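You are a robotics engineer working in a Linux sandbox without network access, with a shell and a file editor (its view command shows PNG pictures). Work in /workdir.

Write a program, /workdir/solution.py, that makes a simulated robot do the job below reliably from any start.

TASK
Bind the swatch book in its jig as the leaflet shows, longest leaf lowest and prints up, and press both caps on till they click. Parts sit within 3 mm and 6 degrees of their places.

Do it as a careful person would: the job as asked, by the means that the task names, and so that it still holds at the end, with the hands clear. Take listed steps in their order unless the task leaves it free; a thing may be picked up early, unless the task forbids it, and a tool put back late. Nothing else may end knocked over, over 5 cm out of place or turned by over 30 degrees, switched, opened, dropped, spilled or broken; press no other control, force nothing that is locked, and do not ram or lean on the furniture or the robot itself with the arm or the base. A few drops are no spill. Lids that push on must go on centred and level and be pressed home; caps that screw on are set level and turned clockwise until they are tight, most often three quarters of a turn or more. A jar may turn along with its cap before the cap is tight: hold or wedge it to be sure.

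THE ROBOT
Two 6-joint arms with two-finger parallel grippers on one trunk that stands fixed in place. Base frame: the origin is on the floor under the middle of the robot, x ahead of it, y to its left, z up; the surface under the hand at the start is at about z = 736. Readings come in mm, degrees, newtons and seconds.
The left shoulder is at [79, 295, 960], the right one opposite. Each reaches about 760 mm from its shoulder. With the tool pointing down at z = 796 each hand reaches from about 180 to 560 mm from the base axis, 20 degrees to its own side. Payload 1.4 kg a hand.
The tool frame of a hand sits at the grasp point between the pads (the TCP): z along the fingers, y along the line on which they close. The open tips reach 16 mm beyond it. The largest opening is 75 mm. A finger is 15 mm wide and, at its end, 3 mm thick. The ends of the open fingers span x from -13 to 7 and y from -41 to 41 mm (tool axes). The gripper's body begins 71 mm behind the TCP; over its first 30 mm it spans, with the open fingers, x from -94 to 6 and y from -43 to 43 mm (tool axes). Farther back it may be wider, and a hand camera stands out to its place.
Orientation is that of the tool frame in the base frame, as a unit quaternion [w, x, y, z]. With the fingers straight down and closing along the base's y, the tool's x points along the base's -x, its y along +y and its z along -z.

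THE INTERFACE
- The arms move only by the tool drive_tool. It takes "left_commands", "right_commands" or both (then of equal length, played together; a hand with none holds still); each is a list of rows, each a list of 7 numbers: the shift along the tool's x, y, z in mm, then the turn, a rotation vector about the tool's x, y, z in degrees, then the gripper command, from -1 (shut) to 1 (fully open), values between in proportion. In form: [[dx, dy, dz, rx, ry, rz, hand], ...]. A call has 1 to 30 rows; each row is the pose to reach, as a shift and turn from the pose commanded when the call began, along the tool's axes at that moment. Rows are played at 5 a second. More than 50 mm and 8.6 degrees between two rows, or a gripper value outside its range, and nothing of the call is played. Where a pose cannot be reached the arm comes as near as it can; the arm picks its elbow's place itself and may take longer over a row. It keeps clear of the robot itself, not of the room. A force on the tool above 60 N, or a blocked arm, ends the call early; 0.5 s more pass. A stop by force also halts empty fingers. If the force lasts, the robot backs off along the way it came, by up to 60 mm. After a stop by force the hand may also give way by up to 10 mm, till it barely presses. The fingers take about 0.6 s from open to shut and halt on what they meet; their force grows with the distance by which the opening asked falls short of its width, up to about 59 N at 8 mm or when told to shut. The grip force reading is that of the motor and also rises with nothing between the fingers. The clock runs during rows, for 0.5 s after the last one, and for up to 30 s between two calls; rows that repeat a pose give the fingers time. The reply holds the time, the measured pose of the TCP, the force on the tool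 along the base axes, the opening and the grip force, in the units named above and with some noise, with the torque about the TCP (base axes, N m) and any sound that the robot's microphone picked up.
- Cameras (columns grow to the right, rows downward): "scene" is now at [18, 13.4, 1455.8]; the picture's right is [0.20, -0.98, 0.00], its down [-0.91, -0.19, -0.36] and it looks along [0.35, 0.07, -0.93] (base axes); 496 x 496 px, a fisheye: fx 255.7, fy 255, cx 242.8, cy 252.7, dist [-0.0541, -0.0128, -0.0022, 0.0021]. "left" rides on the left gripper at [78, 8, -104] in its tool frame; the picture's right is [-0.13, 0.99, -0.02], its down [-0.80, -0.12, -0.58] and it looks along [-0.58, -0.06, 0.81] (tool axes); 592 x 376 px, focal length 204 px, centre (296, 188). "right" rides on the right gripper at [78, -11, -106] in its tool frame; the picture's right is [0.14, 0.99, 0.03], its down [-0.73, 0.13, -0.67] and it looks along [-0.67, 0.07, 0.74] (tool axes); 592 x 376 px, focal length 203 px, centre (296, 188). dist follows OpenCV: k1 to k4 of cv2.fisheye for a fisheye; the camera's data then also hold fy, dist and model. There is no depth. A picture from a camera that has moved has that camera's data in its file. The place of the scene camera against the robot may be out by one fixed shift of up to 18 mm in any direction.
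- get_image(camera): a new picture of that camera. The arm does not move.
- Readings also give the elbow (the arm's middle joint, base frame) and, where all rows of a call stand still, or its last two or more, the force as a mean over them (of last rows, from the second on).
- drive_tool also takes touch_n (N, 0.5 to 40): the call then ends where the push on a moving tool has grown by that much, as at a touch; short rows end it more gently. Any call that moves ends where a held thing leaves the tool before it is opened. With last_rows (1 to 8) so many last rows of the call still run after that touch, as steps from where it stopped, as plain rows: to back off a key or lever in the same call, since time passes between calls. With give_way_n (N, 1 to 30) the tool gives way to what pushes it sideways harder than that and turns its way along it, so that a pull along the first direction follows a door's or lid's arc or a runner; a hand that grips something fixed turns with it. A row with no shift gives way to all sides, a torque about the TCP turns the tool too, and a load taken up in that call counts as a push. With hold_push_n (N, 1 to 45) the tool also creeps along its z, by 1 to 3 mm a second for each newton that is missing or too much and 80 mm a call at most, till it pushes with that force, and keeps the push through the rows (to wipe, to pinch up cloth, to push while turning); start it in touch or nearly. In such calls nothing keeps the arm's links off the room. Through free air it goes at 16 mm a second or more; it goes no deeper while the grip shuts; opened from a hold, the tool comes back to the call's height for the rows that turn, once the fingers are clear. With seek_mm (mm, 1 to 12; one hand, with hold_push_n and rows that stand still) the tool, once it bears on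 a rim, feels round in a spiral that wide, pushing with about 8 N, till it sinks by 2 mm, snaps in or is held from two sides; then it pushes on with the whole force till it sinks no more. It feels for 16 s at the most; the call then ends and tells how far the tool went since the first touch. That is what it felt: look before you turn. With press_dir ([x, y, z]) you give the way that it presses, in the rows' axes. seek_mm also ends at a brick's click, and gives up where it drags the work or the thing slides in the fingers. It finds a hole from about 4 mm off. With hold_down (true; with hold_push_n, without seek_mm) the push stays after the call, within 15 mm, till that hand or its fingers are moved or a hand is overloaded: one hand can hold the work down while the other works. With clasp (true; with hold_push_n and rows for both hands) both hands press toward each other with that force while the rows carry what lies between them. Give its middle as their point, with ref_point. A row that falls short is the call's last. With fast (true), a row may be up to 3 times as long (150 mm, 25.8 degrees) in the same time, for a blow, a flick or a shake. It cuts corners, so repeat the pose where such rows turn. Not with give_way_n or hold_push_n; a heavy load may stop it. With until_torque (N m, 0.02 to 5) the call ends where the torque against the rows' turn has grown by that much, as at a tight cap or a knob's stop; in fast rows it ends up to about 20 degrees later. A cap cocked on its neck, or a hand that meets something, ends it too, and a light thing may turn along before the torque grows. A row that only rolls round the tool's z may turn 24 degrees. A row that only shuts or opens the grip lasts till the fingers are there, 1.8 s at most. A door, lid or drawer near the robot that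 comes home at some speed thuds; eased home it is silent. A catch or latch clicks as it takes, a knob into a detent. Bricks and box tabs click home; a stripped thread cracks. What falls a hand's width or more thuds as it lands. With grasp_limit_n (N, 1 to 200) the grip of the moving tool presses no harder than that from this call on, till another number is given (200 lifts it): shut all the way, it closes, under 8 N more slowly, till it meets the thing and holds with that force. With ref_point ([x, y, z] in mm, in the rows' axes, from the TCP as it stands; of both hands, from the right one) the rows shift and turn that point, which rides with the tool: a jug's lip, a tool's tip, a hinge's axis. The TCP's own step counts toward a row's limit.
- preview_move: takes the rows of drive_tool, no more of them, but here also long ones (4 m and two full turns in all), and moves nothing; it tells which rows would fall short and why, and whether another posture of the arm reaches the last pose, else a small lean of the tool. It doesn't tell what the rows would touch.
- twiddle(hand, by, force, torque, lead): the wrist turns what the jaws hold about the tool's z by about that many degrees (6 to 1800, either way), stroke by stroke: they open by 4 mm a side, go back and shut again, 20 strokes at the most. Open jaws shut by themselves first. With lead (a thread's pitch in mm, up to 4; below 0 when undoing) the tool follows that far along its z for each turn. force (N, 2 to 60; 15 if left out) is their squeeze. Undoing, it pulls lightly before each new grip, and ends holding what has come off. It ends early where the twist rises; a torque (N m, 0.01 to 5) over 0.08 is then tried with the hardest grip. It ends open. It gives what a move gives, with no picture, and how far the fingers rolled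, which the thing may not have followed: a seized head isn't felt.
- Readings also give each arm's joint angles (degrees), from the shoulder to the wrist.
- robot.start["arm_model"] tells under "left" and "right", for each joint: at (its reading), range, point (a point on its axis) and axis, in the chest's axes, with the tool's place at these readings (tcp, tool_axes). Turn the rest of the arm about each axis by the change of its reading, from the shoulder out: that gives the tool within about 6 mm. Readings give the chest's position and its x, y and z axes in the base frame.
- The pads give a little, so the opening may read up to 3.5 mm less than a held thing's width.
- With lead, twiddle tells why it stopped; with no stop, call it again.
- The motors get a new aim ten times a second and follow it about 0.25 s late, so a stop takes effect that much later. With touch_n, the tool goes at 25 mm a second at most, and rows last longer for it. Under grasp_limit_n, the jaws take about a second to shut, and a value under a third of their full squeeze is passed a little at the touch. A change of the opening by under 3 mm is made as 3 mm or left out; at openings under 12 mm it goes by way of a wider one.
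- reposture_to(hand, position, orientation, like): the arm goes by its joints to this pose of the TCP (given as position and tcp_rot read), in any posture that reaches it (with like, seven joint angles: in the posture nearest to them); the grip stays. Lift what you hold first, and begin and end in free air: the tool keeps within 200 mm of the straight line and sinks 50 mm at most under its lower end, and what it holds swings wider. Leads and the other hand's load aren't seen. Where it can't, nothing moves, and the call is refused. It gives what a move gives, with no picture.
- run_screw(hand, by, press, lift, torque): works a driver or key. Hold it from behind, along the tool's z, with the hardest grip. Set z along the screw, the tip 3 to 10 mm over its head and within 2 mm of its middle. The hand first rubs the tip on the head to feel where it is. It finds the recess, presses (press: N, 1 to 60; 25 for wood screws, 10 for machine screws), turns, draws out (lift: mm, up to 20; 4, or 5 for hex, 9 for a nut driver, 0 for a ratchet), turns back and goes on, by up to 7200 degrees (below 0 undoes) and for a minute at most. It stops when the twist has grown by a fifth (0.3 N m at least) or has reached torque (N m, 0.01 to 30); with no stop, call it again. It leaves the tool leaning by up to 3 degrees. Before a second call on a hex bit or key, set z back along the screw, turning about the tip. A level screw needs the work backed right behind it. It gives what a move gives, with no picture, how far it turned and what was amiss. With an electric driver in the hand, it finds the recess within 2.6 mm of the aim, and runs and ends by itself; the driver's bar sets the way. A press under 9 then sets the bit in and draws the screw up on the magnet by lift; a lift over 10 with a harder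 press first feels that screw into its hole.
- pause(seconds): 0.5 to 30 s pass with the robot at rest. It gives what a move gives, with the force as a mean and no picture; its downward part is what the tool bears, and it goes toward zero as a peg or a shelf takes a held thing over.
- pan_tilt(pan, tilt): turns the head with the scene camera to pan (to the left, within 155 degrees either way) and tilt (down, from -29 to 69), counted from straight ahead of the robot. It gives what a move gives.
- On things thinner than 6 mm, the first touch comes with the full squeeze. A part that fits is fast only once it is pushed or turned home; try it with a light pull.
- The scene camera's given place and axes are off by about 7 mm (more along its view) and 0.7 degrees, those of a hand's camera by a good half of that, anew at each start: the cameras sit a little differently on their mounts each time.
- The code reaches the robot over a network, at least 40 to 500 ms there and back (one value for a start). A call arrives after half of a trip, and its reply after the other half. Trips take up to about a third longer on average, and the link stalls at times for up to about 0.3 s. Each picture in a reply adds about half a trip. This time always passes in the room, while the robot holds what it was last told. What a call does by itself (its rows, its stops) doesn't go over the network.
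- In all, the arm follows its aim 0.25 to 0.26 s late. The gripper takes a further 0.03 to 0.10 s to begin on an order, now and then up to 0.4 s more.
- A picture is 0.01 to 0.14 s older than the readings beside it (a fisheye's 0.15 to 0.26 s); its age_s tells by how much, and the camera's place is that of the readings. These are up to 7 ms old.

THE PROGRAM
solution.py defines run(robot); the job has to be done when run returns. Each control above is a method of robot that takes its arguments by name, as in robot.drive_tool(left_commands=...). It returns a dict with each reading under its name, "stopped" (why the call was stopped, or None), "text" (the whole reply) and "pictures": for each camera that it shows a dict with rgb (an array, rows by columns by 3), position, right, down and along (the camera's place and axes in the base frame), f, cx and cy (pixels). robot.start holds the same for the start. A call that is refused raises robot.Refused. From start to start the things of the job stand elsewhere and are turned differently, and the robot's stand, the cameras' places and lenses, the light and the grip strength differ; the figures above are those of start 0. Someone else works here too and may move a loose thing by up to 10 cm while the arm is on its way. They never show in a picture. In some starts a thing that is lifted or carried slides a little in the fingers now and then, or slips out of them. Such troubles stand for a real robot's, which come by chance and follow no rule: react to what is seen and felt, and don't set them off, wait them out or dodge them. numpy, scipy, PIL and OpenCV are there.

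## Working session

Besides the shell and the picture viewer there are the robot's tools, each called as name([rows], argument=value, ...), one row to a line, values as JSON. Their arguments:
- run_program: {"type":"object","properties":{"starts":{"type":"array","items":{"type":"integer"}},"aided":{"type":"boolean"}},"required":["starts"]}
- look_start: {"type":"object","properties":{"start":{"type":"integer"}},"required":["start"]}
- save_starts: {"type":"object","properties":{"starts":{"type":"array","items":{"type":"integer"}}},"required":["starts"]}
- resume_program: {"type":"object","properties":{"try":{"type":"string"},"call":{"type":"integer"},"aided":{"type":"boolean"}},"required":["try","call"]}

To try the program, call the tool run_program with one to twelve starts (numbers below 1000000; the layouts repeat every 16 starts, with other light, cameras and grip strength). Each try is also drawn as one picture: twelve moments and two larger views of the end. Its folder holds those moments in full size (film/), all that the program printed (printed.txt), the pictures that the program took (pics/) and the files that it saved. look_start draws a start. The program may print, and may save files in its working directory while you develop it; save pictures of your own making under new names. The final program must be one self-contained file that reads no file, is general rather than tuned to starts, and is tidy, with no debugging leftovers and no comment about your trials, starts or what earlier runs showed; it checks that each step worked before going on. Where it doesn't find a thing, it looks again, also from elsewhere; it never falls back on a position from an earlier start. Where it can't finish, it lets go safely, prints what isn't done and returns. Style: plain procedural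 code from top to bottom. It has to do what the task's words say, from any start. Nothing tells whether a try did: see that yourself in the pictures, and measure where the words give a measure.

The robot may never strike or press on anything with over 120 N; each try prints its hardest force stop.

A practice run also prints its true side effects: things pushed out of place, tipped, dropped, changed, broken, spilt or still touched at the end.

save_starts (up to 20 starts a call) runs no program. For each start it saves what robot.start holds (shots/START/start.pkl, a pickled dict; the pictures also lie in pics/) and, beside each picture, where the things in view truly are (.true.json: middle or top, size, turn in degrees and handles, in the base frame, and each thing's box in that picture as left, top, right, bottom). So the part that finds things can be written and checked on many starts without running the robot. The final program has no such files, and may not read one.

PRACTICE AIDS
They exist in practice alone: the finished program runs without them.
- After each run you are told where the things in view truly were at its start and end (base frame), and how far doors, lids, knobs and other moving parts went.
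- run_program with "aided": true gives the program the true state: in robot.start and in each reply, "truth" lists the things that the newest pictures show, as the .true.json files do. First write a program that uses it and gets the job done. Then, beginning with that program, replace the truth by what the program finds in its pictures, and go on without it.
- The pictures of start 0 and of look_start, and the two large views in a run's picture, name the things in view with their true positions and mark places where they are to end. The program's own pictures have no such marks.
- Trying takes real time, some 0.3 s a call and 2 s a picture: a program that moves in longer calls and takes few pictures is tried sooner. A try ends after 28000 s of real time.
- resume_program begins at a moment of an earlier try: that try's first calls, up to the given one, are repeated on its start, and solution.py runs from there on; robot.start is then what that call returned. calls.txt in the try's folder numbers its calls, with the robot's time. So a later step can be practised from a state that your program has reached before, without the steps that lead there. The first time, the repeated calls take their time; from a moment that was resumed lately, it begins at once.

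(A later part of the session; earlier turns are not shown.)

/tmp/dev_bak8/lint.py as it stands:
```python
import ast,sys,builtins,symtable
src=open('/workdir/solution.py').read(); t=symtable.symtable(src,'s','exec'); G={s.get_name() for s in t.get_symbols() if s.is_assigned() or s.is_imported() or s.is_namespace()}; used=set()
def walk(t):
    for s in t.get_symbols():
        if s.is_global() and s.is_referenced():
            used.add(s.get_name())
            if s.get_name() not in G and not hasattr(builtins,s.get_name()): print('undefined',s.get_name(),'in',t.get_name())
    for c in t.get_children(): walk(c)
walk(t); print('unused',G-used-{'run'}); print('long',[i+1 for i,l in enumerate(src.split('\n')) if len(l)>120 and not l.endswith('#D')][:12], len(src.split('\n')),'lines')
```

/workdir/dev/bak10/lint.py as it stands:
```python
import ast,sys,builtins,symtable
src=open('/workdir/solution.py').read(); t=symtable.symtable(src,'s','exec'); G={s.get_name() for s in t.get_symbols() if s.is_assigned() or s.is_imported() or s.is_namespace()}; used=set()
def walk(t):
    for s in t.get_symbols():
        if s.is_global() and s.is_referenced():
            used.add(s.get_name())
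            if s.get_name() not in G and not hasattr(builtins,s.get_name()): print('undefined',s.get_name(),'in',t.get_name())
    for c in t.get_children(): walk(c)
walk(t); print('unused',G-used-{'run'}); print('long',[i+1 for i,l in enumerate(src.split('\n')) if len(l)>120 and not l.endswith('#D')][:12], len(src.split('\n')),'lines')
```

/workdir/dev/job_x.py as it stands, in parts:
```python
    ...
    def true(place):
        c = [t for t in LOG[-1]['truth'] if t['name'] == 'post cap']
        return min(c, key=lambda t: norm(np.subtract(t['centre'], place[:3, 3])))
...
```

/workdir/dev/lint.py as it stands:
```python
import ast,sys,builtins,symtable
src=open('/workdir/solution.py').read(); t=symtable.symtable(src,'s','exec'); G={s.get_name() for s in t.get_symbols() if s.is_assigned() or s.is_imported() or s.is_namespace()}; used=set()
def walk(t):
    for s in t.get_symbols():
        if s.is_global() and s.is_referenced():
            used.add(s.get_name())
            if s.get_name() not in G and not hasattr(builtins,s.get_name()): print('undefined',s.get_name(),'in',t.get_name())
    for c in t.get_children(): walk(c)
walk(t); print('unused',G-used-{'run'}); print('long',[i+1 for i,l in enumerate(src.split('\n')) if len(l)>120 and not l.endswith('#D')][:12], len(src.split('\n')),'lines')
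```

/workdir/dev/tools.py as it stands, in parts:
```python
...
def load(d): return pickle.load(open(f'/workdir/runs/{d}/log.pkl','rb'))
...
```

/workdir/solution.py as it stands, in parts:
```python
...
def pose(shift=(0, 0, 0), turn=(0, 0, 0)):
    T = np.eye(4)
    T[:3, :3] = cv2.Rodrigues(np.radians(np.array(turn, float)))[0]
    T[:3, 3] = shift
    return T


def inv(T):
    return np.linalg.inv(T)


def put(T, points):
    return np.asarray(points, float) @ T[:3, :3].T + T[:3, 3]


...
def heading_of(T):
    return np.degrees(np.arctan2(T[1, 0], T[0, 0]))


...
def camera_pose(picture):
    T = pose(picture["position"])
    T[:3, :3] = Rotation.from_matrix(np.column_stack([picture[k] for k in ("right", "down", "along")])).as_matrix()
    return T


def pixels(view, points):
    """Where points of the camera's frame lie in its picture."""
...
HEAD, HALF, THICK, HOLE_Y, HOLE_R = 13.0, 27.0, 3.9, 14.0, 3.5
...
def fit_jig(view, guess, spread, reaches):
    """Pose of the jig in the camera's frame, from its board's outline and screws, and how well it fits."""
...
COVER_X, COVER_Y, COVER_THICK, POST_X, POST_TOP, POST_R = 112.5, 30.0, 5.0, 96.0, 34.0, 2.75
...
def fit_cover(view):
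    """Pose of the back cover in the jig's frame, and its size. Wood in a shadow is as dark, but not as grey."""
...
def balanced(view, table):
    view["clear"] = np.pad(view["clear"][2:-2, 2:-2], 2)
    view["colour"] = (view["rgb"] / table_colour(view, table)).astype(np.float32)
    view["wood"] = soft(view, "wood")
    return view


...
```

```bash
cd /workdir && cat dev/ends.py && python3 dev/ends.py 097 && for d in runs/097_*; do echo $d; cat $d/printed.txt | tail -5; ls $d; ls $d/film; grep -i -n -E "click|thud|left the|leaves the|slip|crack" $d/calls.txt | cut -c1-200 | head -20; done
```

```text
# ends.py RUNPREFIX : the book in the last film frame of each try
import cv2,numpy as np,glob,sys
ims=[]
for d in sorted(glob.glob(f'/workdir/runs/{sys.argv[1]}_*')):
    if not glob.glob(d+'/film/*.png'): continue
    im=cv2.imread(sorted(glob.glob(d+'/film/*.png'))[-1]); f=im.astype(float); b,g,r=f.transpose(2,0,1)
    yellow=((r>1.6*b)&(g>1.5*b)&(abs(r-g)<0.35*r)&(r>110)).astype(np.float32)
    teal=((g>1.25*r)&(b>1.2*r)&(abs(b-g)<0.25*g)&(g>60)).astype(np.float32)
    pur=((b>1.35*g)&(r>1.1*g)&(b>60)).astype(np.float32)
    B=lambda m:cv2.blur(m,(70,24)); s=np.minimum(np.minimum(B(yellow),B(pur)),B(teal)*2); s[:int(0.41*len(s))]=0
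    y,x=np.unravel_index(cv2.blur(s,(31,11)).argmax(),s.shape)
    c=cv2.resize(im[y-28:y+28,x-55:x+55],None,fx=4,fy=4,interpolation=cv2.INTER_CUBIC); cv2.putText(c,d.split('/')[-1],(3,14),0,0.5,(0,0,255),1); ims.append(c)
while len(ims)%3: ims.append(0*ims[0])
cv2.imwrite('/workdir/pics/a.png',np.vstack([np.hstack(ims[i:i+3]) for i in range(0,len(ims),3)]))
runs/097_start9019
The book is bound, and both caps have clicked.
calls.txt
film
film.png
pics
printed.txt
solution.py
00_0s.png
01_56s.png
02_119s.png
03_214s.png
04_346s.png
05_500s.png
06_705s.png
07_843s.png
08_981s.png
09_1225s.png
10_1494s.png
11_1763s.png
runs/097_start9021
The book is bound, and both caps have clicked.
calls.txt
film
film.png
pics
printed.txt
solution.py
00_0s.png
01_52s.png
02_122s.png
03_188s.png
04_301s.png
05_461s.png
06_660s.png
07_744s.png
08_921s.png
09_1056s.png
10_1260s.png
11_1522s.png
runs/097_start9023
The book is bound, and both caps have clicked.
calls.txt
film
film.png
pics
printed.txt
solution.py
00_0s.png
01_47s.png
02_102s.png
03_167s.png
04_252s.png
05_393s.png
06_580s.png
07_723s.png
08_854s.png
09_999s.png
10_1226s.png
11_1461s.png
runs/097_start9027
The book is bound, and both caps have clicked.
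calls.txt
film
film.png
pics
printed.txt
solution.py
00_0s.png
01_51s.png
02_102s.png
03_142s.png
04_224s.png
05_330s.png
06_490s.png
07_638s.png
08_755s.png
09_878s.png
10_1067s.png
11_1252s.png
```

View /workdir/pics/a.png

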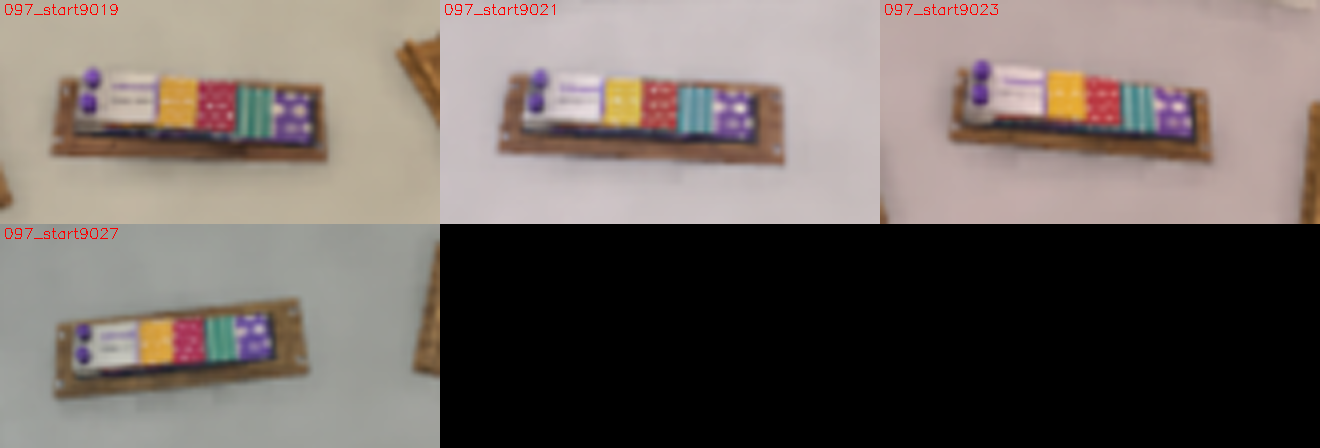

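View /workdir/runs/097_start9023/film.png

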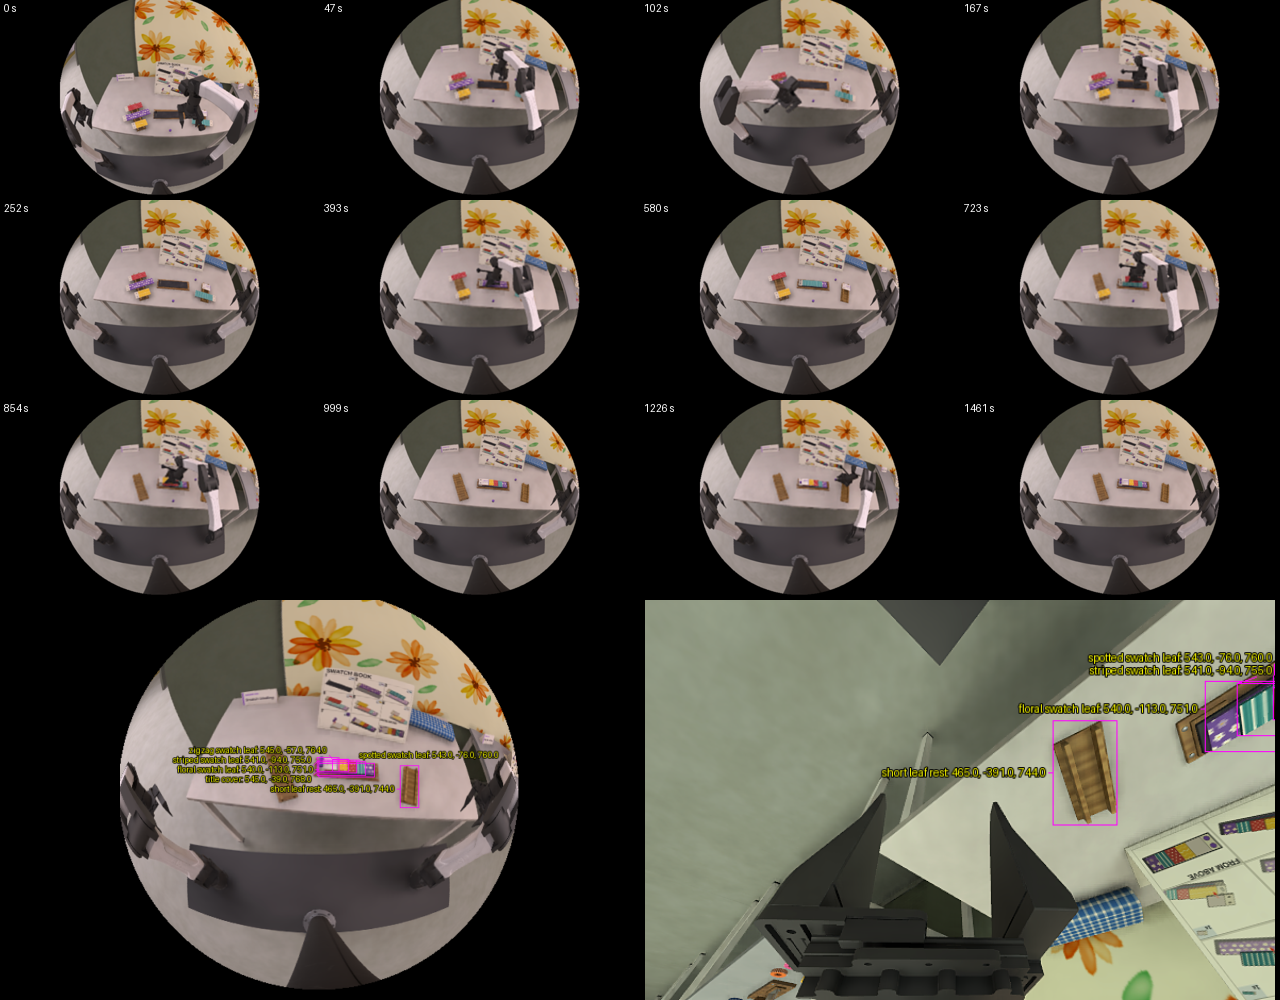

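save_starts(starts=[9019,9023,9021,9027,9008,9012,9006,9009,9010,9013,9000])

```text
shots/9019: start.pkl, pics/000_scene.true.json, pics/000_right.true.json, pics/000_left.true.json
shots/9023: start.pkl, pics/000_scene.true.json, pics/000_right.true.json, pics/000_left.true.json
shots/9021: start.pkl, pics/000_scene.true.json, pics/000_right.true.json, pics/000_left.true.json
shots/9027: start.pkl, pics/000_scene.true.json, pics/000_right.true.json, pics/000_left.true.json
shots/9008: start.pkl, pics/000_scene.true.json, pics/000_right.true.json, pics/000_left.true.json
shots/9012: start.pkl, pics/000_scene.true.json, pics/000_right.true.json, pics/000_left.true.json
shots/9006: start.pkl, pics/000_scene.true.json, pics/000_right.true.json, pics/000_left.true.json
shots/9009: start.pkl, pics/000_scene.true.json, pics/000_right.true.json, pics/000_left.true.json
shots/9010: start.pkl, pics/000_scene.true.json, pics/000_right.true.json, pics/000_left.true.json
shots/9013: start.pkl, pics/000_scene.true.json, pics/000_right.true.json, pics/000_left.true.json
shots/9000: start.pkl, pics/000_scene.true.json, pics/000_right.true.json, pics/000_left.true.json
```

```bash
cd /workdir && grep -n "^def " solution.py | tr '\n' ';' | cut -c1-7000; echo; grep -n -i -E "slid|slide" solution.py; cat final.sh build.sh
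```

```text
21:def pose(shift=(0, 0, 0), turn=(0, 0, 0)):;28:def inv(T):;32:def put(T, points):;36:def turn_of(T):;40:def heading_of(T):;44:def levelled(T):;48:def norm(v):;55:def arm_links(model, chest):;70:def forward(arm, q):;78:def slopes(arm, q, carried=np.eye(4)):;84:def joints_for(arm, T, error=0):;110:def camera_pose(picture):;116:def pixels(view, points):;128:def sample(image, uv, how=cv2.INTER_CUBIC):;133:def ramp(value, zero, one):;137:def hide(mask, uv, margin=2):;143:def beside_gripper(view, mount, width):;153:def plane_pixels(view, x, y, z):;160:def table_colour(view, table):;170:def likeness(view, kind):;203:def soft(view, kind):;207:def match(view, boxes, z, xs, ys, headings, step=2.5, count=1):;237:def box_score(view, boxes, T):;248:def strokes(corners, length=6.0, trim=1.5):;258:def oblong(x0, x1, half, z=0.0):;262:def ring(x, y, z, radius, count=12):;267:def drum(radii, heights):;271:def silhouette(T, points, length=4):;278:def find_edges(image, clear, ends, reach):;297:def fit(view, outline, spread, image, reaches, start=None, clear=None, contrast=0.12):;316:def rim(T, edges, depth):;324:def fit_mount(views, mount):;347:def leaf_boxes(name, size):;365:def hole_strokes(size):;369:def leaf_strokes(name, size):;377:def fit_pose(view, T, edges, spread, image, reaches, start=None, **options):;385:def share(found, least=10):;389:def onto_spots(view, T, image, centres, radii, reach, step=1.0):;402:def fit_leaf(view, name, size, guess, reach, tilts, sway=1.0):;422:def leaf_near(view, name, size, guess, held=False):;434:def spot_leaf(view, name, size, near, radius):;461:def fit_jig(view, guess, spread, reaches):;473:def shows_end(view, jig):;483:def fit_cover(view):;494:def find_skew(view, T, image, near, far, half, reach):;505:def fit_tips(view, size, guess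, reach, height, which):;536:def on_cap(points, size, tumble):;542:def cap_body(size, tumble):;546:def fit_cap(view, body, guess, spread, reaches):;554:def fit_tumble(view, size, place):;570:def spot_cap(view, size, near, radius):;584:def leaflet_outline(view, table, heading):;619:def listen(arm, reply):;624:def read(arm, reply):;634:def new_arm(robot, hand, heard):;644:def tool(arm):;648:def reaches(arm, T, margin=2):;652:def strain(arm, T):;657:def raised(T, height):;661:def tool_at(place, heading, pitch=0, roll=0):;666:def heel(T):;671:def bearing(arm, point):;675:def leaned(arm, T, pivot, lean):;680:def commands(arm, rows):;686:def unhindered(arm, T):;700:def regain_aim(arm):;712:def play(arm, aims, hold=0, **options):;732:def follow(arm, poses, hold=0):;742:def between(A, B, part):;748:def eased(count):;752:def line(A, B):;756:def lines(poses):;760:def move(arm, T):;764:def settle(arm, T):;770:def swung(arm, T, height):;777:def point_of(arm):;782:def above(arm, T):;786:def tap_wrist(arm, T, rest, slack):;806:def take_aim(arm, T, see, slack, rounds=3):;819:def line_up(arm, T, see, height, slack):;829:def dip(arm, T, depth):;838:def way_out(arm, T, height, near):;851:def arc(arm, A, B):;862:def travel(arm, T, height, near=NEAR):;879:def grip_to(arm, opening, **options):;884:def balanced(view, table):;891:def look(job, arm):;901:def park(job, arm):;910:def go(job, arm, T):;920:def look_down(job, arm, point, heading, height, back=35, pitch=15):;934:def survey(job):;948:def find_jig(job):;960:def look_at_jig(job, arm, turn, height):;973:def calibrate(job, scene):;1002:def nearest_arm(job, point):;1006:def set_size(job, size):;1011:def shift_book(job, x, y):;1017:def middle_of(job, name):;1021:def outline_of(job, name, depth):;1025:def seat(job, name):;1030:def tips(job):;1035:def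 see_tips(job, view, reach=8, anchored=False):;1047:def see_jig(job, arm, view):;1060:def visit_jig(job, arm, T):;1066:def inspect(job, point, height, back):;1074:def views_of_posts(job):;1079:def find_posts(job):;1096:def find_book(job):;1123:def cheapest(ways):;1127:def first(count, ways):;1131:def doubt(job, point, reach):;1137:def bare_spots(job, corners, headings):;1158:def works_at(arm, T, margin=2):;1164:def shunned(job, T):;1169:def at_posts(job, points):;1175:def occupied(job, view, T, xs, ys):;1184:def crowding(job, view, T, half):;1190:def best_reach(job, choices, place):;1201:def close_in(arm, T, see, slack, floor, extra=0.5, plumb=0):;1219:def shove(job, arm, T, see, shift, depth=0):;1230:def pinch(arm, width, force):;1238:def lift(arm, held):;1244:def let_go(arm, room=13):;1250:def put_down(job, arm, spot):;1256:def free_hands(job, place):;1276:def straddle(job, top, depth):;1302:def slide_book(job, goal):;1321:def centre_cover(job):;1331:def lead_on(job, arm, entry, see_held):;1368:def leaf_guesses(job, name, last):;1379:def find_leaf(job, name, last):;1393:def leaf_grips(job, name):;1408:def blindness(job, arm, hover, grip):;1417:def binding_grips(job, name):;1431:def lies_low(job, place):;1435:def on_book(job, T):;1439:def sidestep(job, view, place, grip):;1445:def find_rails(job, name, place, view):;1457:def hindrance(job, arm, rails, place, view, grip):;1468:def rated(job, name, place, view, ways):;1476:def leaf_picks(job, name, place, view):;1481:def plan_leaf(job, name, place, view):;1498:def see_leaf(job, view, name, guess, least, held=False):;1507:def leaf_tracker(job, arm, name, grip, least=0.6):;1512:def purchases(job, view, T, near, resting):;1520:def pushes(job, name, place, view):;1552:def out_of_sight(arm, T, points):;1558:def push_leaf(job,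 name, place, view):;1574:def gauge(job, arm):;1580:def take_leaf(job, arm, name, place, view, grip):;1608:def see_held_leaf(job, arm, name):;1617:def thread_leaf(job, arm, name, tilt):;1633:def is_bound(job, name):;1646:def bind_leaf(job, name):;1678:def askew(job):;1692:def pinch_stack(job):;1699:def square_stack(job):;1719:def post(job, which):;1724:def cap_seat(job, which):;1729:def by_first_cap(job, T, margin):;1733:def hide_cap(view, T, body):;1737:def cap_guesses(job, last):;1746:def find_cap(job, last):;1761:def cap_holds(arm, point, pitch):;1767:def obstruction(job, view, T):;1773:def cap_spots(job):;1777:def awkwardness(job, T, pitch):;1783:def plan_cap(job, which, place, view):;1805:def see_cap(job, view, guess, spread, reach=0):;1813:def see_held_cap(job, arm):;1822:def cap_tracker(job, arm, place, T):;1832:def draw_in(job, place):;1849:def take_cap(job, arm, place, T):;1860:def right_cap(job, place, view):;1882:def gauge_cap(job, arm, stand):;1895:def set_cap(job, arm, which, goal):;1902:def clicked(job):;1906:def sits_on_post(job, which):;1919:def bear_down(arm, start, force):;1925:def press_cap(job, which):;1948:def cap_post(job, which):;1984:def put_book_back(job, place):;1999:def stand_clear(job):;2011:def run(robot):;

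390:    """T (camera's frame) slid in its plane to where round spots are darker than all about them, and by how much."""
1302:def slide_book(job, goal):
1303:    """Pinch the back cover at its middle and slide it, with what is bound on it, to a pose in the jig's frame."""
1322:    """Slide a back cover that lies askew or juts out toward the jig's middle, where the fences still bear it."""
1327:        slide_book(job, pose((min(x, due + 2), np.clip(y, -3, 3), z), UP * np.clip(heading, -1, 1)))
1716:CAP_SLIDE = 7.0  # a cap slides this far onto its post before it has to be pressed
1726:    return raised(post(job, which), -job["size"] * CAP_SLIDE)
1916:    return sample(purple, pixels(view, put(due, [ring(0, 0, CAP_SLIDE, 3)]))).mean() > 0.7
1985:    """Whether the bound book lies where its back cover lay, after sliding it back as often as it takes."""
1992:            slide_book(job, place)
#!/bin/bash
cd /workdir; ./build.sh setup hand leaves caps job; sed -i '/#D$/d' solution.py; python3 -m py_compile solution.py; python3 dev/lint.py; awk 'length>120' solution.py
#!/bin/bash
cd /workdir/dev; python3 - "$@" <<'P'
import sys
open('/workdir/solution.py','w').write('\n\n\n'.join(open(f+'.py').read().strip('\n') for f in ['kin','vis','things','move']+sys.argv[1:])+'\n')
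P
python3 -m py_compile /workdir/solution.py
```

```bash
cd /workdir && python3 - <<'P'
import json,glob
for s in [9019,9023,9021,9027,9008,9012,9006,9009,9010,9013,9000]:
    seen={}
    for f in glob.glob(f'shots/{s}/pics/*.true.json'):
        d=json.load(open(f))
        L=d if isinstance(d,list) else d.get('things',d)
        for t in L:
            n=t.get('name') if isinstance(t,dict) else t
            if 'back' in n or 'jig' in n: seen[n]={k:v for k,v in t.items() if k not in('name','box')}
    print(s,seen)
P
sed -n '1006,1122p;1276,1330p;1984,2033p' solution.py; tail -60 runs/097_start9023/calls.txt | cut -c1-110
```

```text
9019 {}
9023 {'back cover': {'centre': [530.0, -109.0, 762.0], 'size': [241.0, 64.0, 36.0], 'yaw': -93.0, 'tilt': 0, 'foot_top_z': [744.0, 780.0]}}
9021 {}
9027 {'back cover': {'centre': [415.0, 135.0, 768.0], 'size': [213.0, 57.0, 32.0], 'yaw': -83.0, 'tilt': 0, 'foot_top_z': [752.0, 784.0]}}
9008 {}
9012 {}
9006 {'back cover': {'centre': [475.0, -11.0, 765.0], 'size': [238.0, 64.0, 36.0], 'yaw': -93.0, 'tilt': 0, 'foot_top_z': [747.0, 783.0]}}
9009 {}
9010 {'back cover': {'centre': [371.0, 123.0, 760.0], 'size': [227.0, 61.0, 34.0], 'yaw': -83.0, 'tilt': 0, 'foot_top_z': [743.0, 777.0]}}
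9013 {'back cover': {'centre': [390.0, 52.0, 759.0], 'size': [224.0, 60.0, 34.0], 'yaw': -85.0, 'tilt': 0, 'foot_top_z': [742.0, 776.0]}}
9000 {'back cover': {'centre': [471.0, -61.0, 760.0], 'size': [217.0, 58.0, 33.0], 'yaw': -88.0, 'tilt': 0, 'foot_top_z': [744.0, 777.0]}}
def set_size(job, size):
    job["size"] = size
    job["book"][2, 3] = FENCE if size > RECESS else 0


def shift_book(job, x, y):
    """Note that the posts stand here in the jig's frame. Pushed aside, they swing the back cover about its far end."""
    _, home_y, heading = job["home"]
    job["book"] = pose((x, y, job["book"][2, 3]), (0, 0, heading + np.degrees((y - home_y) / (2 * POST_X))))


def middle_of(job, name):
    return np.array([job["size"] * (HEAD - LEAVES[name][0] / 2), 0, 0])


def outline_of(job, name, depth):
    return job["size"] * oblong(HEAD - LEAVES[name][0], HEAD, HALF, -depth)


def seat(job, name):
    """Where a leaf belongs, in the jig's frame."""
    return raised(job["book"], job["size"] * (COVER_THICK + THICK * (1 + list(LEAVES).index(name))))


def tips(job):
    """The point midway between the posts' tips, in the jig's frame."""
    return raised(job["book"], job["size"] * POST_TOP)


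def see_tips(job, view, reach=8, anchored=False):
    """Note where the bare posts now stand, since the back cover can shift in the jig.

    Along the jig that takes a view of its end, unless one from close by has just anchored it."""
    free = job["leaves"] and job["size"] * (POST_TOP - COVER_THICK - THICK * job["leaves"])
    seen, quality = fit_tips(view, job["size"], view["jig"] @ tips(job), reach, free, job["bare"])
    x, y, _ = (inv(view["jig"]) @ seen)[:3, 3]
    if quality > 0.35:
        shift_book(job, x if anchored or shows_end(view, view["jig"]).all() else job["book"][0, 3], y)
    return quality > 0.35


def see_jig(job, arm, view):
    """Find the jig in a view, and note where it lies by this arm's readings in this posture."""
    rise = 3 if arm["jig"] is job["jig"] else 1
    for spread, reaches in ((3, 3, rise, 0.5, 0.5, 0.7), (8, 4)), ((8, 8, 2.5 * rise, 1, 1, 2), (16, 10, 6, 3)):
        view["jig"], quality = fit_jig(view, inv(view["pose"]) @ levelled(arm["jig"]), spread, reaches)
        if quality > 0.7:
            break
    if quality < 0.5:
        raise Setback("the jig is not where it was expected")
    arm["jig"] = view["pose"] @ view["jig"]
    return view


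def visit_jig(job, arm, T):
    go(job, arm, T)
    arm["jig"] = job["jig"]
    return see_jig(job, arm, look(job, arm))


def inspect(job, point, height, back):
    """A view of a point of the jig's frame, with the jig found in it."""
    point = put(job["jig"], point)
    arm = nearest_arm(job, point)
    arm["jig"] = job["jig"]
    return see_jig(job, arm, look_down(job, arm, point, heading_of(job["jig"]), height, back))


def views_of_posts(job):
    """Views of the posts from above, from one place after another."""
    return (inspect(job, tips(job)[:3, 3], height, back) for height, back in ((35, 30), (25, 40), (50, 20)))


def find_posts(job):
    """Measure the back cover and the tips of its posts against the jig, at whichever end of it they stand."""
    for height in 70, 70, 90, 90, 55, 55:
        try:
            cover, size = fit_cover(inspect(job, (POST_X, 0, POST_TOP), height, 45))
            job["book"] = cover @ pose((size * POST_X, 0, 0))
            job["home"] = [*job["book"][:2, 3], heading_of(cover)]
            set_size(job, size)
            if any(see_tips(job, view) for view in views_of_posts(job)):
                job["home"][0] = job["book"][0, 3]
                return
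        except Setback as setback:
            print(f"looking for the posts: {setback}")
        job["jig"] = job["jig"] @ pose(turn=(0, 0, 180))
    raise Setback("the posts were not found")


def find_book(job):
    """Measure anew where the book lies, by its uppermost leaf, if a try that failed may have shifted it."""
    jostled, job["jostled"] = job["jostled"], False
    for view in views_of_posts(job) if jostled else ():
        if job["leaves"]:
            name, jig = list(LEAVES)[job["leaves"] - 1], view["pose"] @ view["jig"]
            x, y, z = put(jig @ seat(job, name), middle_of(job, name))
            headings = heading_of(jig @ job["book"]) + np.arange(-14, 15, 2)
            T = match(view, leaf_boxes(name, job["size"]), z, (x - 45, x + 45), (y - 45, y + 45), headings, 2.0)[0][1]
            seen, quality = fit_leaf(view, name, job["size"], inv(view["pose"]) @ T, 6, [0], 0.3)
            place = inv(view["jig"]) @ seen
            if quality < 0.6:
                continue
            slack = np.clip(heading_of(inv(place) @ job["book"]), -1.5, 1.5)
            job["home"] = [*place[:2, 3], heading_of(place) + slack]
            shift_book(job, *place[:2, 3])
        if see_tips(job, view, 4 if job["leaves"] else 16):
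            return


# ---------------------------------------------------------------- taking, setting down and leading onto the posts

HOVER = 7.0  # a thing is lined up this far above the posts' tips
FRONT, FLANK = 170.0, 480.0  # beyond these, ahead or to the side, a thing is clear of the robot's stand
GIVE = 0.85  # the opening reads this much less than a held thing's width


def straddle(job, top, depth):
    """Set open fingers on both sides of the book, this deep below a pose in the jig's frame. Returns their arm.

    From there the book may hide the jig's end, so a view counts for little along the jig."""
    def see(_):
        see_jig(job, arm, look(job, arm))
        along = (inv(job["jig"]) @ arm["jig"])[0, 3]
        arm["jig"] = arm["jig"] @ pose((np.clip(along, -8, 8) - along, 0, 0))
        return arm["jig"] @ top @ grip

    def see_level(_):
        T = see(None)
        return raised(T, above(arm, T))

    grips = [tool_at((0, 0, 0), turn, pitch) for turn in (0, 180) for pitch in range(-30, 31, 5)]
    arm, grip = best_reach(job, [(heel(grip), raised(grip, heel(grip))) for grip in grips], job["jig"] @ top)
    grip_to(arm, OPEN)
    visit_jig(job, arm, raised(job["jig"] @ top @ grip, 30))
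    dip(arm, line_up(arm, arm["jig"] @ top @ grip, see, HOVER + THICK, 1.0), depth)
    short = depth + above(arm, see(None))
    if short > 1.5:
        move(arm, raised(tool(arm), -short))
    take_aim(arm, None, see_level, 0.8)
    return arm


def slide_book(job, goal):
    """Pinch the back cover at its middle and slide it, with what is bound on it, to a pose in the jig's frame."""
    def level(T):
        return raised(T, above(arm, T))

    stack = job["size"] * THICK * job["leaves"]
    top = job["book"] @ pose((-job["size"] * POST_X, 0, job["size"] * COVER_THICK + stack))
    try:
        arm = straddle(job, top, stack + 6.5)
        pinch(arm, 2 * COVER_Y * job["size"], 15)
        T = job["jig"] @ goal @ inv(job["jig"] @ job["book"]) @ tool(arm)
        move(arm, raised(level(T), 3))
        take_aim(arm, T, level, 0.8)
        job.update(book=goal.copy(), home=[*goal[:2, 3], heading_of(goal)], tried=[])
    except Setback as setback:
        print(f"back cover: {setback}")
    free_hands(job, None)


def centre_cover(job):
    """Slide a back cover that lies askew or juts out toward the jig's middle, where the fences still bear it."""
    for _ in range(3):
        (x, y, z), due, heading = job["book"][:3, 3], job["size"] * POST_X, heading_of(job["book"])
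        if x < due + 6 and abs(y) < 8.5 and abs(heading) < 3:
            return
        slide_book(job, pose((min(x, due + 2), np.clip(y, -3, 3), z), UP * np.clip(heading, -1, 1)))
        find_posts(job)


def put_book_back(job, place):
    """Whether the bound book lies where its back cover lay, after sliding it back as often as it takes."""
    job["tried"], marks = [], [(0, 0, 0), (-POST_X, 0, 0)]
    for tolerance in 3, 3, 3, 3.5, 4:
        try:
            askew(job)
            if max(norm(gap[:2]) for gap in put(job["book"], marks) - put(place, marks)) < tolerance:
                return True
            slide_book(job, place)
            sits_on_post(job, 1)
        except Setback as setback:
            print(f"putting the book back: {setback}")
    return False


def stand_clear(job):
    """Let go of whatever is held and take both hands away."""
    for _ in range(3):
        try:
            free_hands(job, None)
            for arm in job["arms"]:
                park(job, arm)
            return
        except (Setback, job["robot"].Refused) as trouble:
            print(f"while standing clear: {trouble}")


def run(robot):
    job = {"robot": robot, "table": 740.0, "head_error": np.eye(4), "leaflet": None, "widths": [], "heard": [],
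           "tried": [], "searched": [], "leaves": 0, "bare": [0, 1], "tumble": 0, "jostled": False}
    job["arms"] = [new_arm(robot, hand, job["heard"]) for hand in HANDS]
    try:
        calibrate(job, find_jig(job))
        find_posts(job)
        centre_cover(job)
        place = job["book"].copy()
        for name in LEAVES:
            bind_leaf(job, name)
        square_stack(job)
        for which in 0, 1:
            cap_post(job, which)
        print("The book is bound, and both caps have clicked.")
        if not put_book_back(job, place):
            print("Not done: the book lies off its place in the jig.")
        if not square_stack(job):
            print("Not done: the leaves do not lie square.")
    except Exception as trouble:  # whatever it was, the hands still have to let go
        undone = list(LEAVES)[job["leaves"]:] + ["a cap"] * len(job["bare"])
        print(f"Stopped: {trouble}. Not in place: {', '.join(undone)}.")
    stand_clear(job)
709 1356.9 s get_image
710 1358.4 s drive_tool
711 1359.9 s drive_tool
712 1361.3 s drive_tool
713 1362.7 s drive_tool
714 1362.9 s get_image
715 1364.4 s drive_tool
716 1365.8 s drive_tool
717 1367.3 s drive_tool
718 1368.7 s drive_tool
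719 1370.1 s drive_tool
720 1371.6 s drive_tool
721 1373.0 s drive_tool
722 1374.4 s drive_tool
723 1376.3 s drive_tool
724 1378.3 s drive_tool
725 1378.4 s get_image
726 1380.0 s drive_tool
727 1381.4 s drive_tool
728 1382.9 s drive_tool
729 1384.3 s drive_tool
730 1385.7 s drive_tool
731 1387.2 s drive_tool
732 1388.6 s drive_tool
733 1390.0 s drive_tool
734 1390.2 s get_image
735 1393.4 s drive_tool
736 1393.5 s get_image
737 1395.7 s drive_tool
738 1395.8 s get_image
739 1397.2 s drive_tool
740 1399.8 s drive_tool
741 1402.6 s drive_tool
742 1402.8 s get_image
743 1407.3 s drive_tool
744 1410.2 s drive_tool
745 1410.3 s get_image
746 1412.0 s drive_tool
747 1414.1 s drive_tool
748 1414.2 s get_image
749 1415.7 s drive_tool
750 1418.4 s drive_tool
751 1420.0 s drive_tool
752 1421.6 s drive_tool
753 1423.3 s drive_tool
754 1425.5 s drive_tool
755 1427.9 s drive_tool
756 1429.2 s drive_tool
757 1431.8 s drive_tool
758 1434.7 s drive_tool
759 1434.8 s get_image
760 1441.5 s drive_tool
761 1444.8 s drive_tool
762 1444.9 s get_image
763 1447.2 s drive_tool
764 1447.3 s get_image
765 1454.1 s drive_tool
766 1459.7 s drive_tool
767 1460.6 s reposture_to
768 1461.4 s drive_tool
```

```bash
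cd /workdir && sed -n '455,535p' solution.py; for s in 9019 9023; do ls runs/097_start$s/pics | grep png | tr '\n' ' ' | cut -c1-500; echo; ls runs/097_start$s/pics | grep png | tail -16 | tr '\n' ' '; echo; done
```

```text
BOARD_X, BOARD_Y, BOARD_THICK, SCREW = 133.4, 45.5, 6.0, (126.5, 29.85, 0.5)
END = np.array([(BOARD_X, SCREW[1], 0), (BOARD_X, -SCREW[1], 0)])
JIG_BOXES = [("dark", -105, 105, -27, 27, 1), ("dark", -138, 138, -46, 46, -0.7), ("wood", -138, 138, 33, 46, 0.5),
             ("wood", -138, 138, -46, -33, 0.5), ("wood", 122, 138, -46, 46, 0.25), ("wood", -138, -122, -46, 46, 0.25)]


def fit_jig(view, guess, spread, reaches):
    """Pose of the jig in the camera's frame, from its board's outline and screws, and how well it fits."""
    edges, wood = rim(guess, strokes(oblong(-BOARD_X, BOARD_X, BOARD_Y), 8, 3), BOARD_THICK), view["wood"]
    starts = [fit_pose(view, guess, edges, spread, wood, reaches)[0]]
    screws = [screw for screw in oblong(-SCREW[0], *SCREW)[:4] if put(starts[0], screw)[2] < 260]
    if screws:
        starts.insert(0, onto_spots(view, starts[0], wood, screws, (2, 5.6), (reaches[0], 1))[0])
    edges = np.concatenate([edges] + [strokes(ring(*screw, 4), trim=0) for screw in screws])
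    fits = [fit_pose(view, guess, edges, spread, view["colour"], (3, 2, 1.5), start) for start in starts]
    return max(((T, share(found, 20)) for T, found in fits), key=lambda fit: fit[1])


def shows_end(view, jig):
    """Whether a picture holds each of the screws beyond the posts, which fix the jig's place along its length."""
    return pixels(view, put(jig, END))[:, 1] > 4


# The back cover: half its length and width, its thickness; its posts' place from its middle, height and radius.
COVER_X, COVER_Y, COVER_THICK, POST_X, POST_TOP, POST_R = 112.5, 30.0, 5.0, 96.0, 34.0, 2.75
RECESS, FENCE = 1.016, 4.0  # a cover above this size lies on top of the jig's fences


def fit_cover(view):
    """Pose of the back cover in the jig's frame, and its size. Wood in a shadow is as dark, but not as grey."""
    def outline(x):
        return put(view["jig"] @ pose((x[0], x[1], 6), (0, 0, x[2])), (1 + x[3]) * edges)

    edges, spread = strokes(oblong(-COVER_X, COVER_X, COVER_Y), 10, 3), np.array([12, 12, 4, 0.05])
    x, _ = fit(view, outline, spread, soft(view, "dark") * (1 - soft(view, "tinted")), (30, 20, 12, 8, 4))
    x, _ = fit(view, outline, spread, soft(view, "dark"), (3, 2), x)
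    return pose((x[0], x[1], 0), (0, 0, x[2])), 1 + x[3]


def find_skew(view, T, image, near, far, half, reach):
    """By how many degrees a bright strip is turned about the origin of T, by its edges from near to far behind that."""
    x, y, side = (v.ravel() for v in np.meshgrid(np.linspace(-far, -near, 16), (0.5, 1, 2, 3), (1, -1)))
    turns = np.arange(-reach, reach, 0.1)
    poses = [T @ pose(turn=turn * UP) for turn in turns]
    inside, outside = (pixels(view, np.array([put(X, np.c_[x, side * out, 0 * x]) for X in poses]))
                       for out in (half - y, half + y))
    seen = sample(view["clear"], inside, cv2.INTER_NEAREST) * sample(view["clear"], outside, cv2.INTER_NEAREST)
    return turns[((sample(image, inside) - sample(image, outside)) * seen).sum(1).argmax()]


def fit_tips(view, size, guess, reach, height, which):
    """Pose (camera's frame) of the point midway between the posts' tips, and how well they show.

    The posts are brighter than the back cover, and darker than paper that lies this height below their tips. The shiny
    tips themselves may be either."""
    grey = np.log(cv2.GaussianBlur(view["colour"].mean(2), (0, 0), 0.5) + 0.1)
    gradient = np.dstack(np.gradient(grey)[::-1]) * view["clear"][..., None]
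    gradient /= np.hypot(np.linalg.norm(gradient, axis=2, keepdims=True), 0.08)
    shifts = np.array([(x, y, 0) for x, y in itertools.product(np.arange(-reach, reach + 0.1, 0.2), repeat=2)])

    def darker_within(edges):
        ends = pixels(view, put(guess, edges))
        normal = (ends[:, 1] - ends[:, 0])[:, ::-1] * [1, -1]
        found = sample(gradient, pixels(view, put(guess, shifts[:, None] + edges.mean(1))), cv2.INTER_LINEAR)
        return (found * normal).sum((1, 2)) / np.linalg.norm(normal, axis=1).sum()

    score, radii = -0.01 * np.linalg.norm(shifts, axis=1), size * np.array([1.5, POST_R, 3.2 if height else POST_R])
    for centre in size * PAIR[list(which)]:
        shank = darker_within(silhouette(guess, centre + drum(radii, (0, -2.5, -height or -10)), 1))
        tip = darker_within(strokes(ring(*centre, radii[0]), trim=0))
        score += (0.7 * shank + np.maximum(-0.6 * tip, 0.25 * tip) if height else -0.5 * (shank + tip)) / len(which)
    best = shifts[score.argmax()]
    rival = score[np.linalg.norm(shifts - best, axis=1) > 1.6].max()
    return guess @ pose(best), min(score.max(), 4 * (score.max() - rival))


# A cap's frame lies under its middle, z up. Its tumble is the angle by which its dome has fallen from z toward x.
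CAP_R, CAP_SIDE, CAP_TOP = 8.0, 12.0, 14.0
CAP_BOXES = [("purple", -7, 7, -7, 7, 1.3), ("purple", -24, 24, -24, 24, -2)]


000_left.png 000_right.png 000_scene.png 009_scene.png 016_right.png 019_right.png 025_right.png 028_right.png 037_left.png 040_left.png 043_left.png 046_left.png 048_left.png 051_left.png 058_left.png 062_left.png 067_left.png 070_left.png 073_left.png 112_left.png 114_left.png 120_scene.png 123_left.png 127_left.png 130_left.png 134_left.png 138_left.png 141_left.png 146_left.png 149_left.png 152_left.png 156_left.png 159_left.png 162_left.png 170_left.png 173_left.png 175_left.png 181_left.pn

693_left.png 696_left.png 699_left.png 701_left.png 704_left.png 707_left.png 709_left.png 712_left.png 715_left.png 718_left.png 725_left.png 729_left.png 732_left.png 743_left.png 751_right.png 753_right.png 
000_left.png 000_right.png 000_scene.png 009_scene.png 014_right.png 016_right.png 023_right.png 026_right.png 036_left.png 043_left.png 049_left.png 052_left.png 062_right.png 064_right.png 068_right.png 072_right.png 076_right.png 081_right.png 083_right.png 085_right.png 090_right.png 093_right.png 111_right.png 113_right.png 119_scene.png 124_left.png 129_scene.png 133_left.png 137_left.png 140_left.png 142_left.png 147_left.png 150_left.png 152_left.png 155_left.png 157_left.png 161_left.pn

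738_right.png 745_right.png 749_right.png 760_right.png 764_right.png 770_right.png 781_right.png 790_right.png 792_right.png 794_right.png 798_right.png 801_right.png 804_right.png 816_right.png 819_right.png 821_right.png 
```

```bash
cd /workdir && python3 - <<'P'
import cv2,numpy as np
rows=[]
for s,names in (('9023',['062_right','113_right','819_right']),('9019',['046_left','114_left','753_right'])):
    r=[]
    for n in names:
        im=cv2.imread(f'runs/097_start{s}/pics/{n}.png')
        im=cv2.convertScaleAbs(im,alpha=1.25)
        cv2.putText(im,s+' '+n,(3,14),0,0.5,(0,0,255),1); r.append(im)
    rows.append(np.hstack(r))
cv2.imwrite('pics/b.png',np.vstack(rows))
ims=[]
for s in ('9023','9019'):
    import glob
    fs=sorted(glob.glob(f'runs/097_start{s}/film/*.png'))
    print(s,[f.split('/')[-1] for f in sorted(glob.glob(f'runs/097_start{s}/pics/*scene.png'))])
P
sed -n '884,900p;1678,1713p' solution.py; cat runs/097_start9023/pics/819_right.json | head -c 900
```

```text
9023 ['000_scene.png', '009_scene.png', '119_scene.png', '129_scene.png', '222_scene.png', '325_scene.png', '333_scene.png', '424_scene.png', '431_scene.png', '482_scene.png', '534_scene.png', '635_scene.png']
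9019 ['000_scene.png', '009_scene.png', '120_scene.png', '187_scene.png', '196_scene.png', '292_scene.png', '401_scene.png', '451_scene.png', '459_scene.png', '530_scene.png', '614_scene.png', '662_scene.png']
def balanced(view, table):
    view["clear"] = np.pad(view["clear"][2:-2, 2:-2], 2)
    view["colour"] = (view["rgb"] / table_colour(view, table)).astype(np.float32)
    view["wood"] = soft(view, "wood")
    return view


def look(job, arm):
    reply = job["robot"].get_image(camera=arm["hand"])
    view = dict(reply["pictures"][arm["hand"]])
    listen(arm, reply)
    arm["joints"] = joints_for(arm, camera_pose(view) @ inv(arm["given_mount"]))[0]
    view.update(joints=arm["joints"], pose=tool(arm) @ arm["mount"],
                clear=beside_gripper(view, arm["mount"], arm["width"]))
    return balanced(view, job["table"])


def askew(job):
    """How far the middle of the most skewed leaf lies beside the centre line that the back cover's bare tail shows."""
    view, size = inspect(job, put(job["book"], (-140, 0, 20)), 55, 35), job["size"]
    cover = view["jig"] @ raised(job["book"], 0.7 * COVER_THICK)
    skew = find_skew(view, cover, soft(view, "dark") - view["wood"], 202.5 * size, 207 * size, size * COVER_Y, 8)
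    job["book"] = job["book"] @ pose(turn=UP * skew)
    offsets = []
    for name, (length, colour) in list(LEAVES.items())[:3]:
        tail = size * (length - HEAD)
        skew = find_skew(view, view["jig"] @ seat(job, name), soft(view, colour), tail - 30, tail - 2, size * HALF, 4.5)
        offsets.append(abs(np.radians(skew) * middle_of(job, name)[0]))
    return max(offsets)


def pinch_stack(job):
    """Even up the long leaves by pinching them together just above the back cover."""
    arm = straddle(job, seat(job, "spotted leaf") @ pose((-112 * job["size"], 0, 0)), 2.6 * THICK * job["size"])
    grip_to(arm, 0, grasp_limit_n=15)
    let_go(arm, 18)


def square_stack(job):
    """Whether the leaves lie square on the back cover, after evening them up as often as it takes."""
    job["tried"] = []
    for tolerance in 1.6, 1.8, 2.0, 2.3, 2.6, 2.8:
        try:
            free_hands(job, None)
            if askew(job) < tolerance:
                return True
            pinch_stack(job)
        except Setback as setback:
            print(f"squaring the leaves: {setback}")
    return False


# ---------------------------------------------------------------- the caps
{"position": [527.3, -132.3, 971.4], "right": [0.9942, 0.0421, 0.0992], "down": [0.006, -0.9407, 0.3393], "along": [0.1076, -0.3367, -0.9355], "f": 204.3, "cx": 296.0, "cy": 188.0, "age_s": 0.039}
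```

View /workdir/pics/b.png

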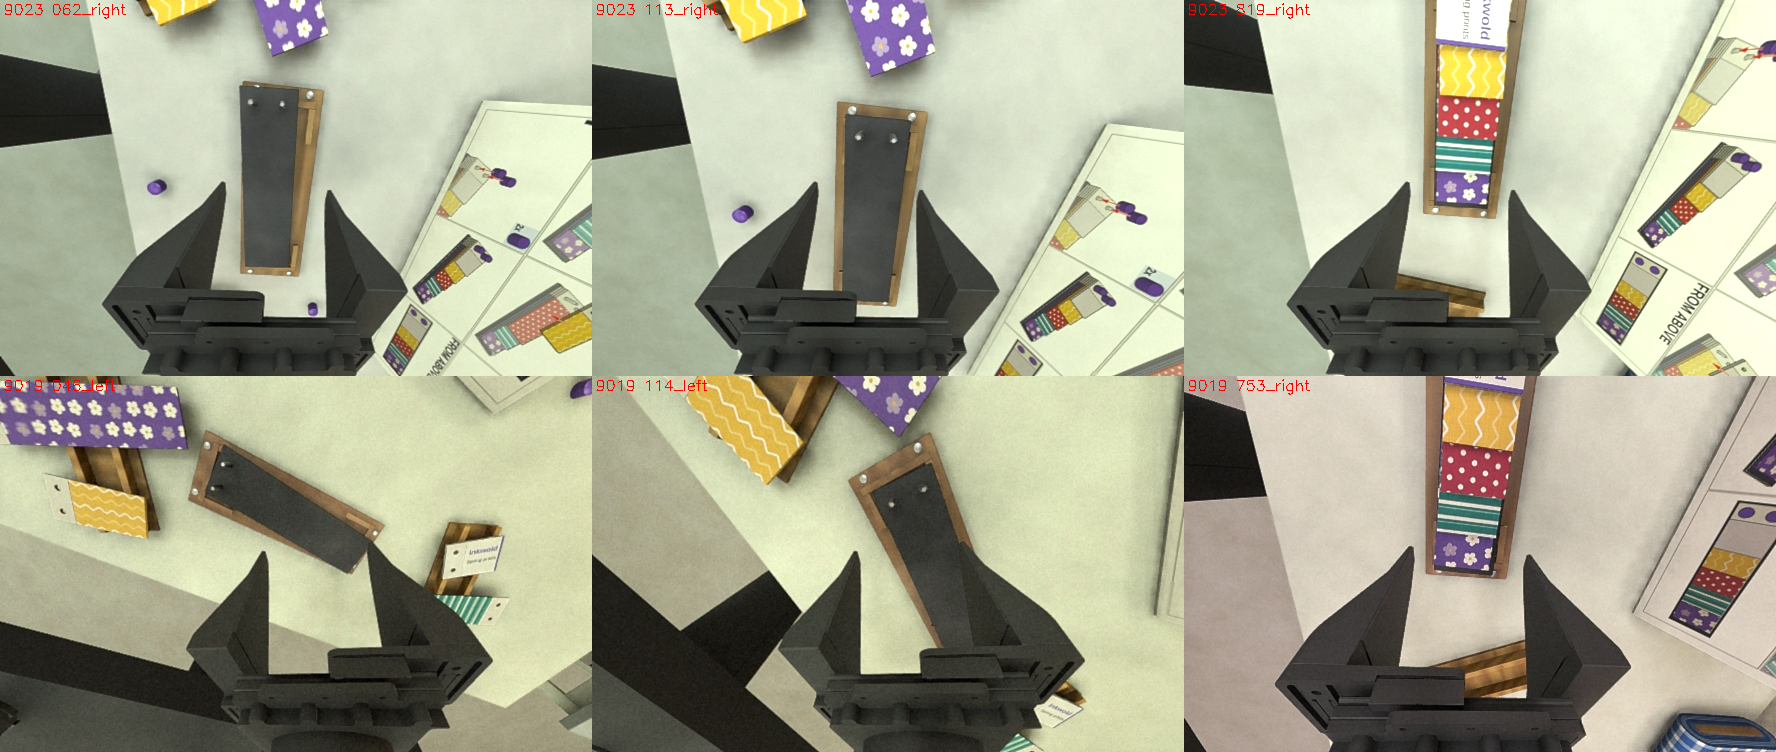

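```bash
cd /workdir && cat > dev/meas097.py <<'P'
import sys,json,cv2,numpy as np
sys.path.insert(0,'/workdir')
from solution import *
def load(s,n,table):
    d=json.load(open(f'runs/097_start{s}/pics/{n}.json')); d['rgb']=cv2.imread(f'runs/097_start{s}/pics/{n}.png')[...,::-1].copy()
    d['pose']=camera_pose(d); d['clear']=np.ones(d['rgb'].shape[:2],np.float32)
    return balanced(d,table)
def jig(v,c,head,table):
    best=None
    for dx in -12,0,12:
      for dy in -12,0,12:
        g=inv(v['pose'])@pose((c[0]+dx,c[1]+dy,table+6),(0,0,head))
        T,q=fit_jig(v,g,(10,10,8,3,3,3),(20,12,6,3)); T,q=fit_jig(v,T,(3,3,3,1.5,1.5,1),(6,3))
        if best is None or q>best[1]: best=(T,q)
    return best
for s,c,head,table,early,late in ((9023,(540,-113),86,734,['062_right','111_right','113_right'],['819_right','821_right']),(9019,(484,6),86,749,['046_left','051_left','112_left','114_left'],['751_right','753_right'])):
    sizes=[]
    for n in early:
        v=load(s,n,table); v['jig'],q=jig(v,c,head,table); T,size=fit_cover(v); sizes.append(size)
        print(s,n,'jigq %.2f'%q,'cover middle in jig',T[:2,3].round(1),'turn %.1f size %.3f'%(heading_of(T),size),flush=True)
    size=np.median(sizes)
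    for n in late:
        v=load(s,n,table); v['jig'],q=jig(v,c,head,table)
        x,y=np.meshgrid(np.arange(-150,150,0.25),np.arange(55,-55,-0.25))
        P=np.stack([x,y,0*x+4+size*9],-1); uv=pixels(v,put(v['jig'],P))
        im=cv2.remap(v['rgb'],uv[...,0].astype(np.float32),uv[...,1].astype(np.float32),cv2.INTER_CUBIC).astype(float)
        r,g,b=im.transpose(2,0,1); m=(b>1.3*g)&(b>70)&(x<-60)&(abs(y)<45)
        tail=np.percentile(x[m],0.5); mid=(np.percentile(y[m],0.7)+np.percentile(y[m],99.3))/2
        print(s,n,'jigq %.2f'%q,'floral tail %.1f (centred: %.1f), across %.1f'%(tail,size*(POST_X+HEAD-215),mid),flush=True)
P
timeout 100 python3 dev/meas097.py; cmp solution.py dev/final_096.py && echo same
```

```text
9023 062_right jigq 0.82 cover middle in jig [8.9 9.6] turn 2.2 size 1.072
9023 111_right jigq 0.99 cover middle in jig [2.8 1.5] turn 1.0 size 1.074
9023 113_right jigq 0.95 cover middle in jig [2.2 1.4] turn 0.8 size 1.078
9023 819_right jigq 0.91 floral tail -109.0 (centred: -113.8), across -0.5
9023 821_right jigq 0.92 floral tail -108.8 (centred: -113.8), across -0.5
9019 046_left jigq 0.96 cover middle in jig [-8.2  1.7] turn -5.8 size 1.074
9019 051_left jigq 0.72 cover middle in jig [-11.    2.2] turn -5.7 size 1.088
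9019 112_left jigq 0.88 cover middle in jig [-10.    0.2] turn -2.2 size 1.086
9019 114_left jigq 0.75 cover middle in jig [-10.4   0.3] turn -2.2 size 1.090
9019 751_right jigq 0.81 floral tail -117.8 (centred: -115.2), across 5.0
9019 753_right jigq 0.74 floral tail -118.0 (centred: -115.2), across 3.8
same
```

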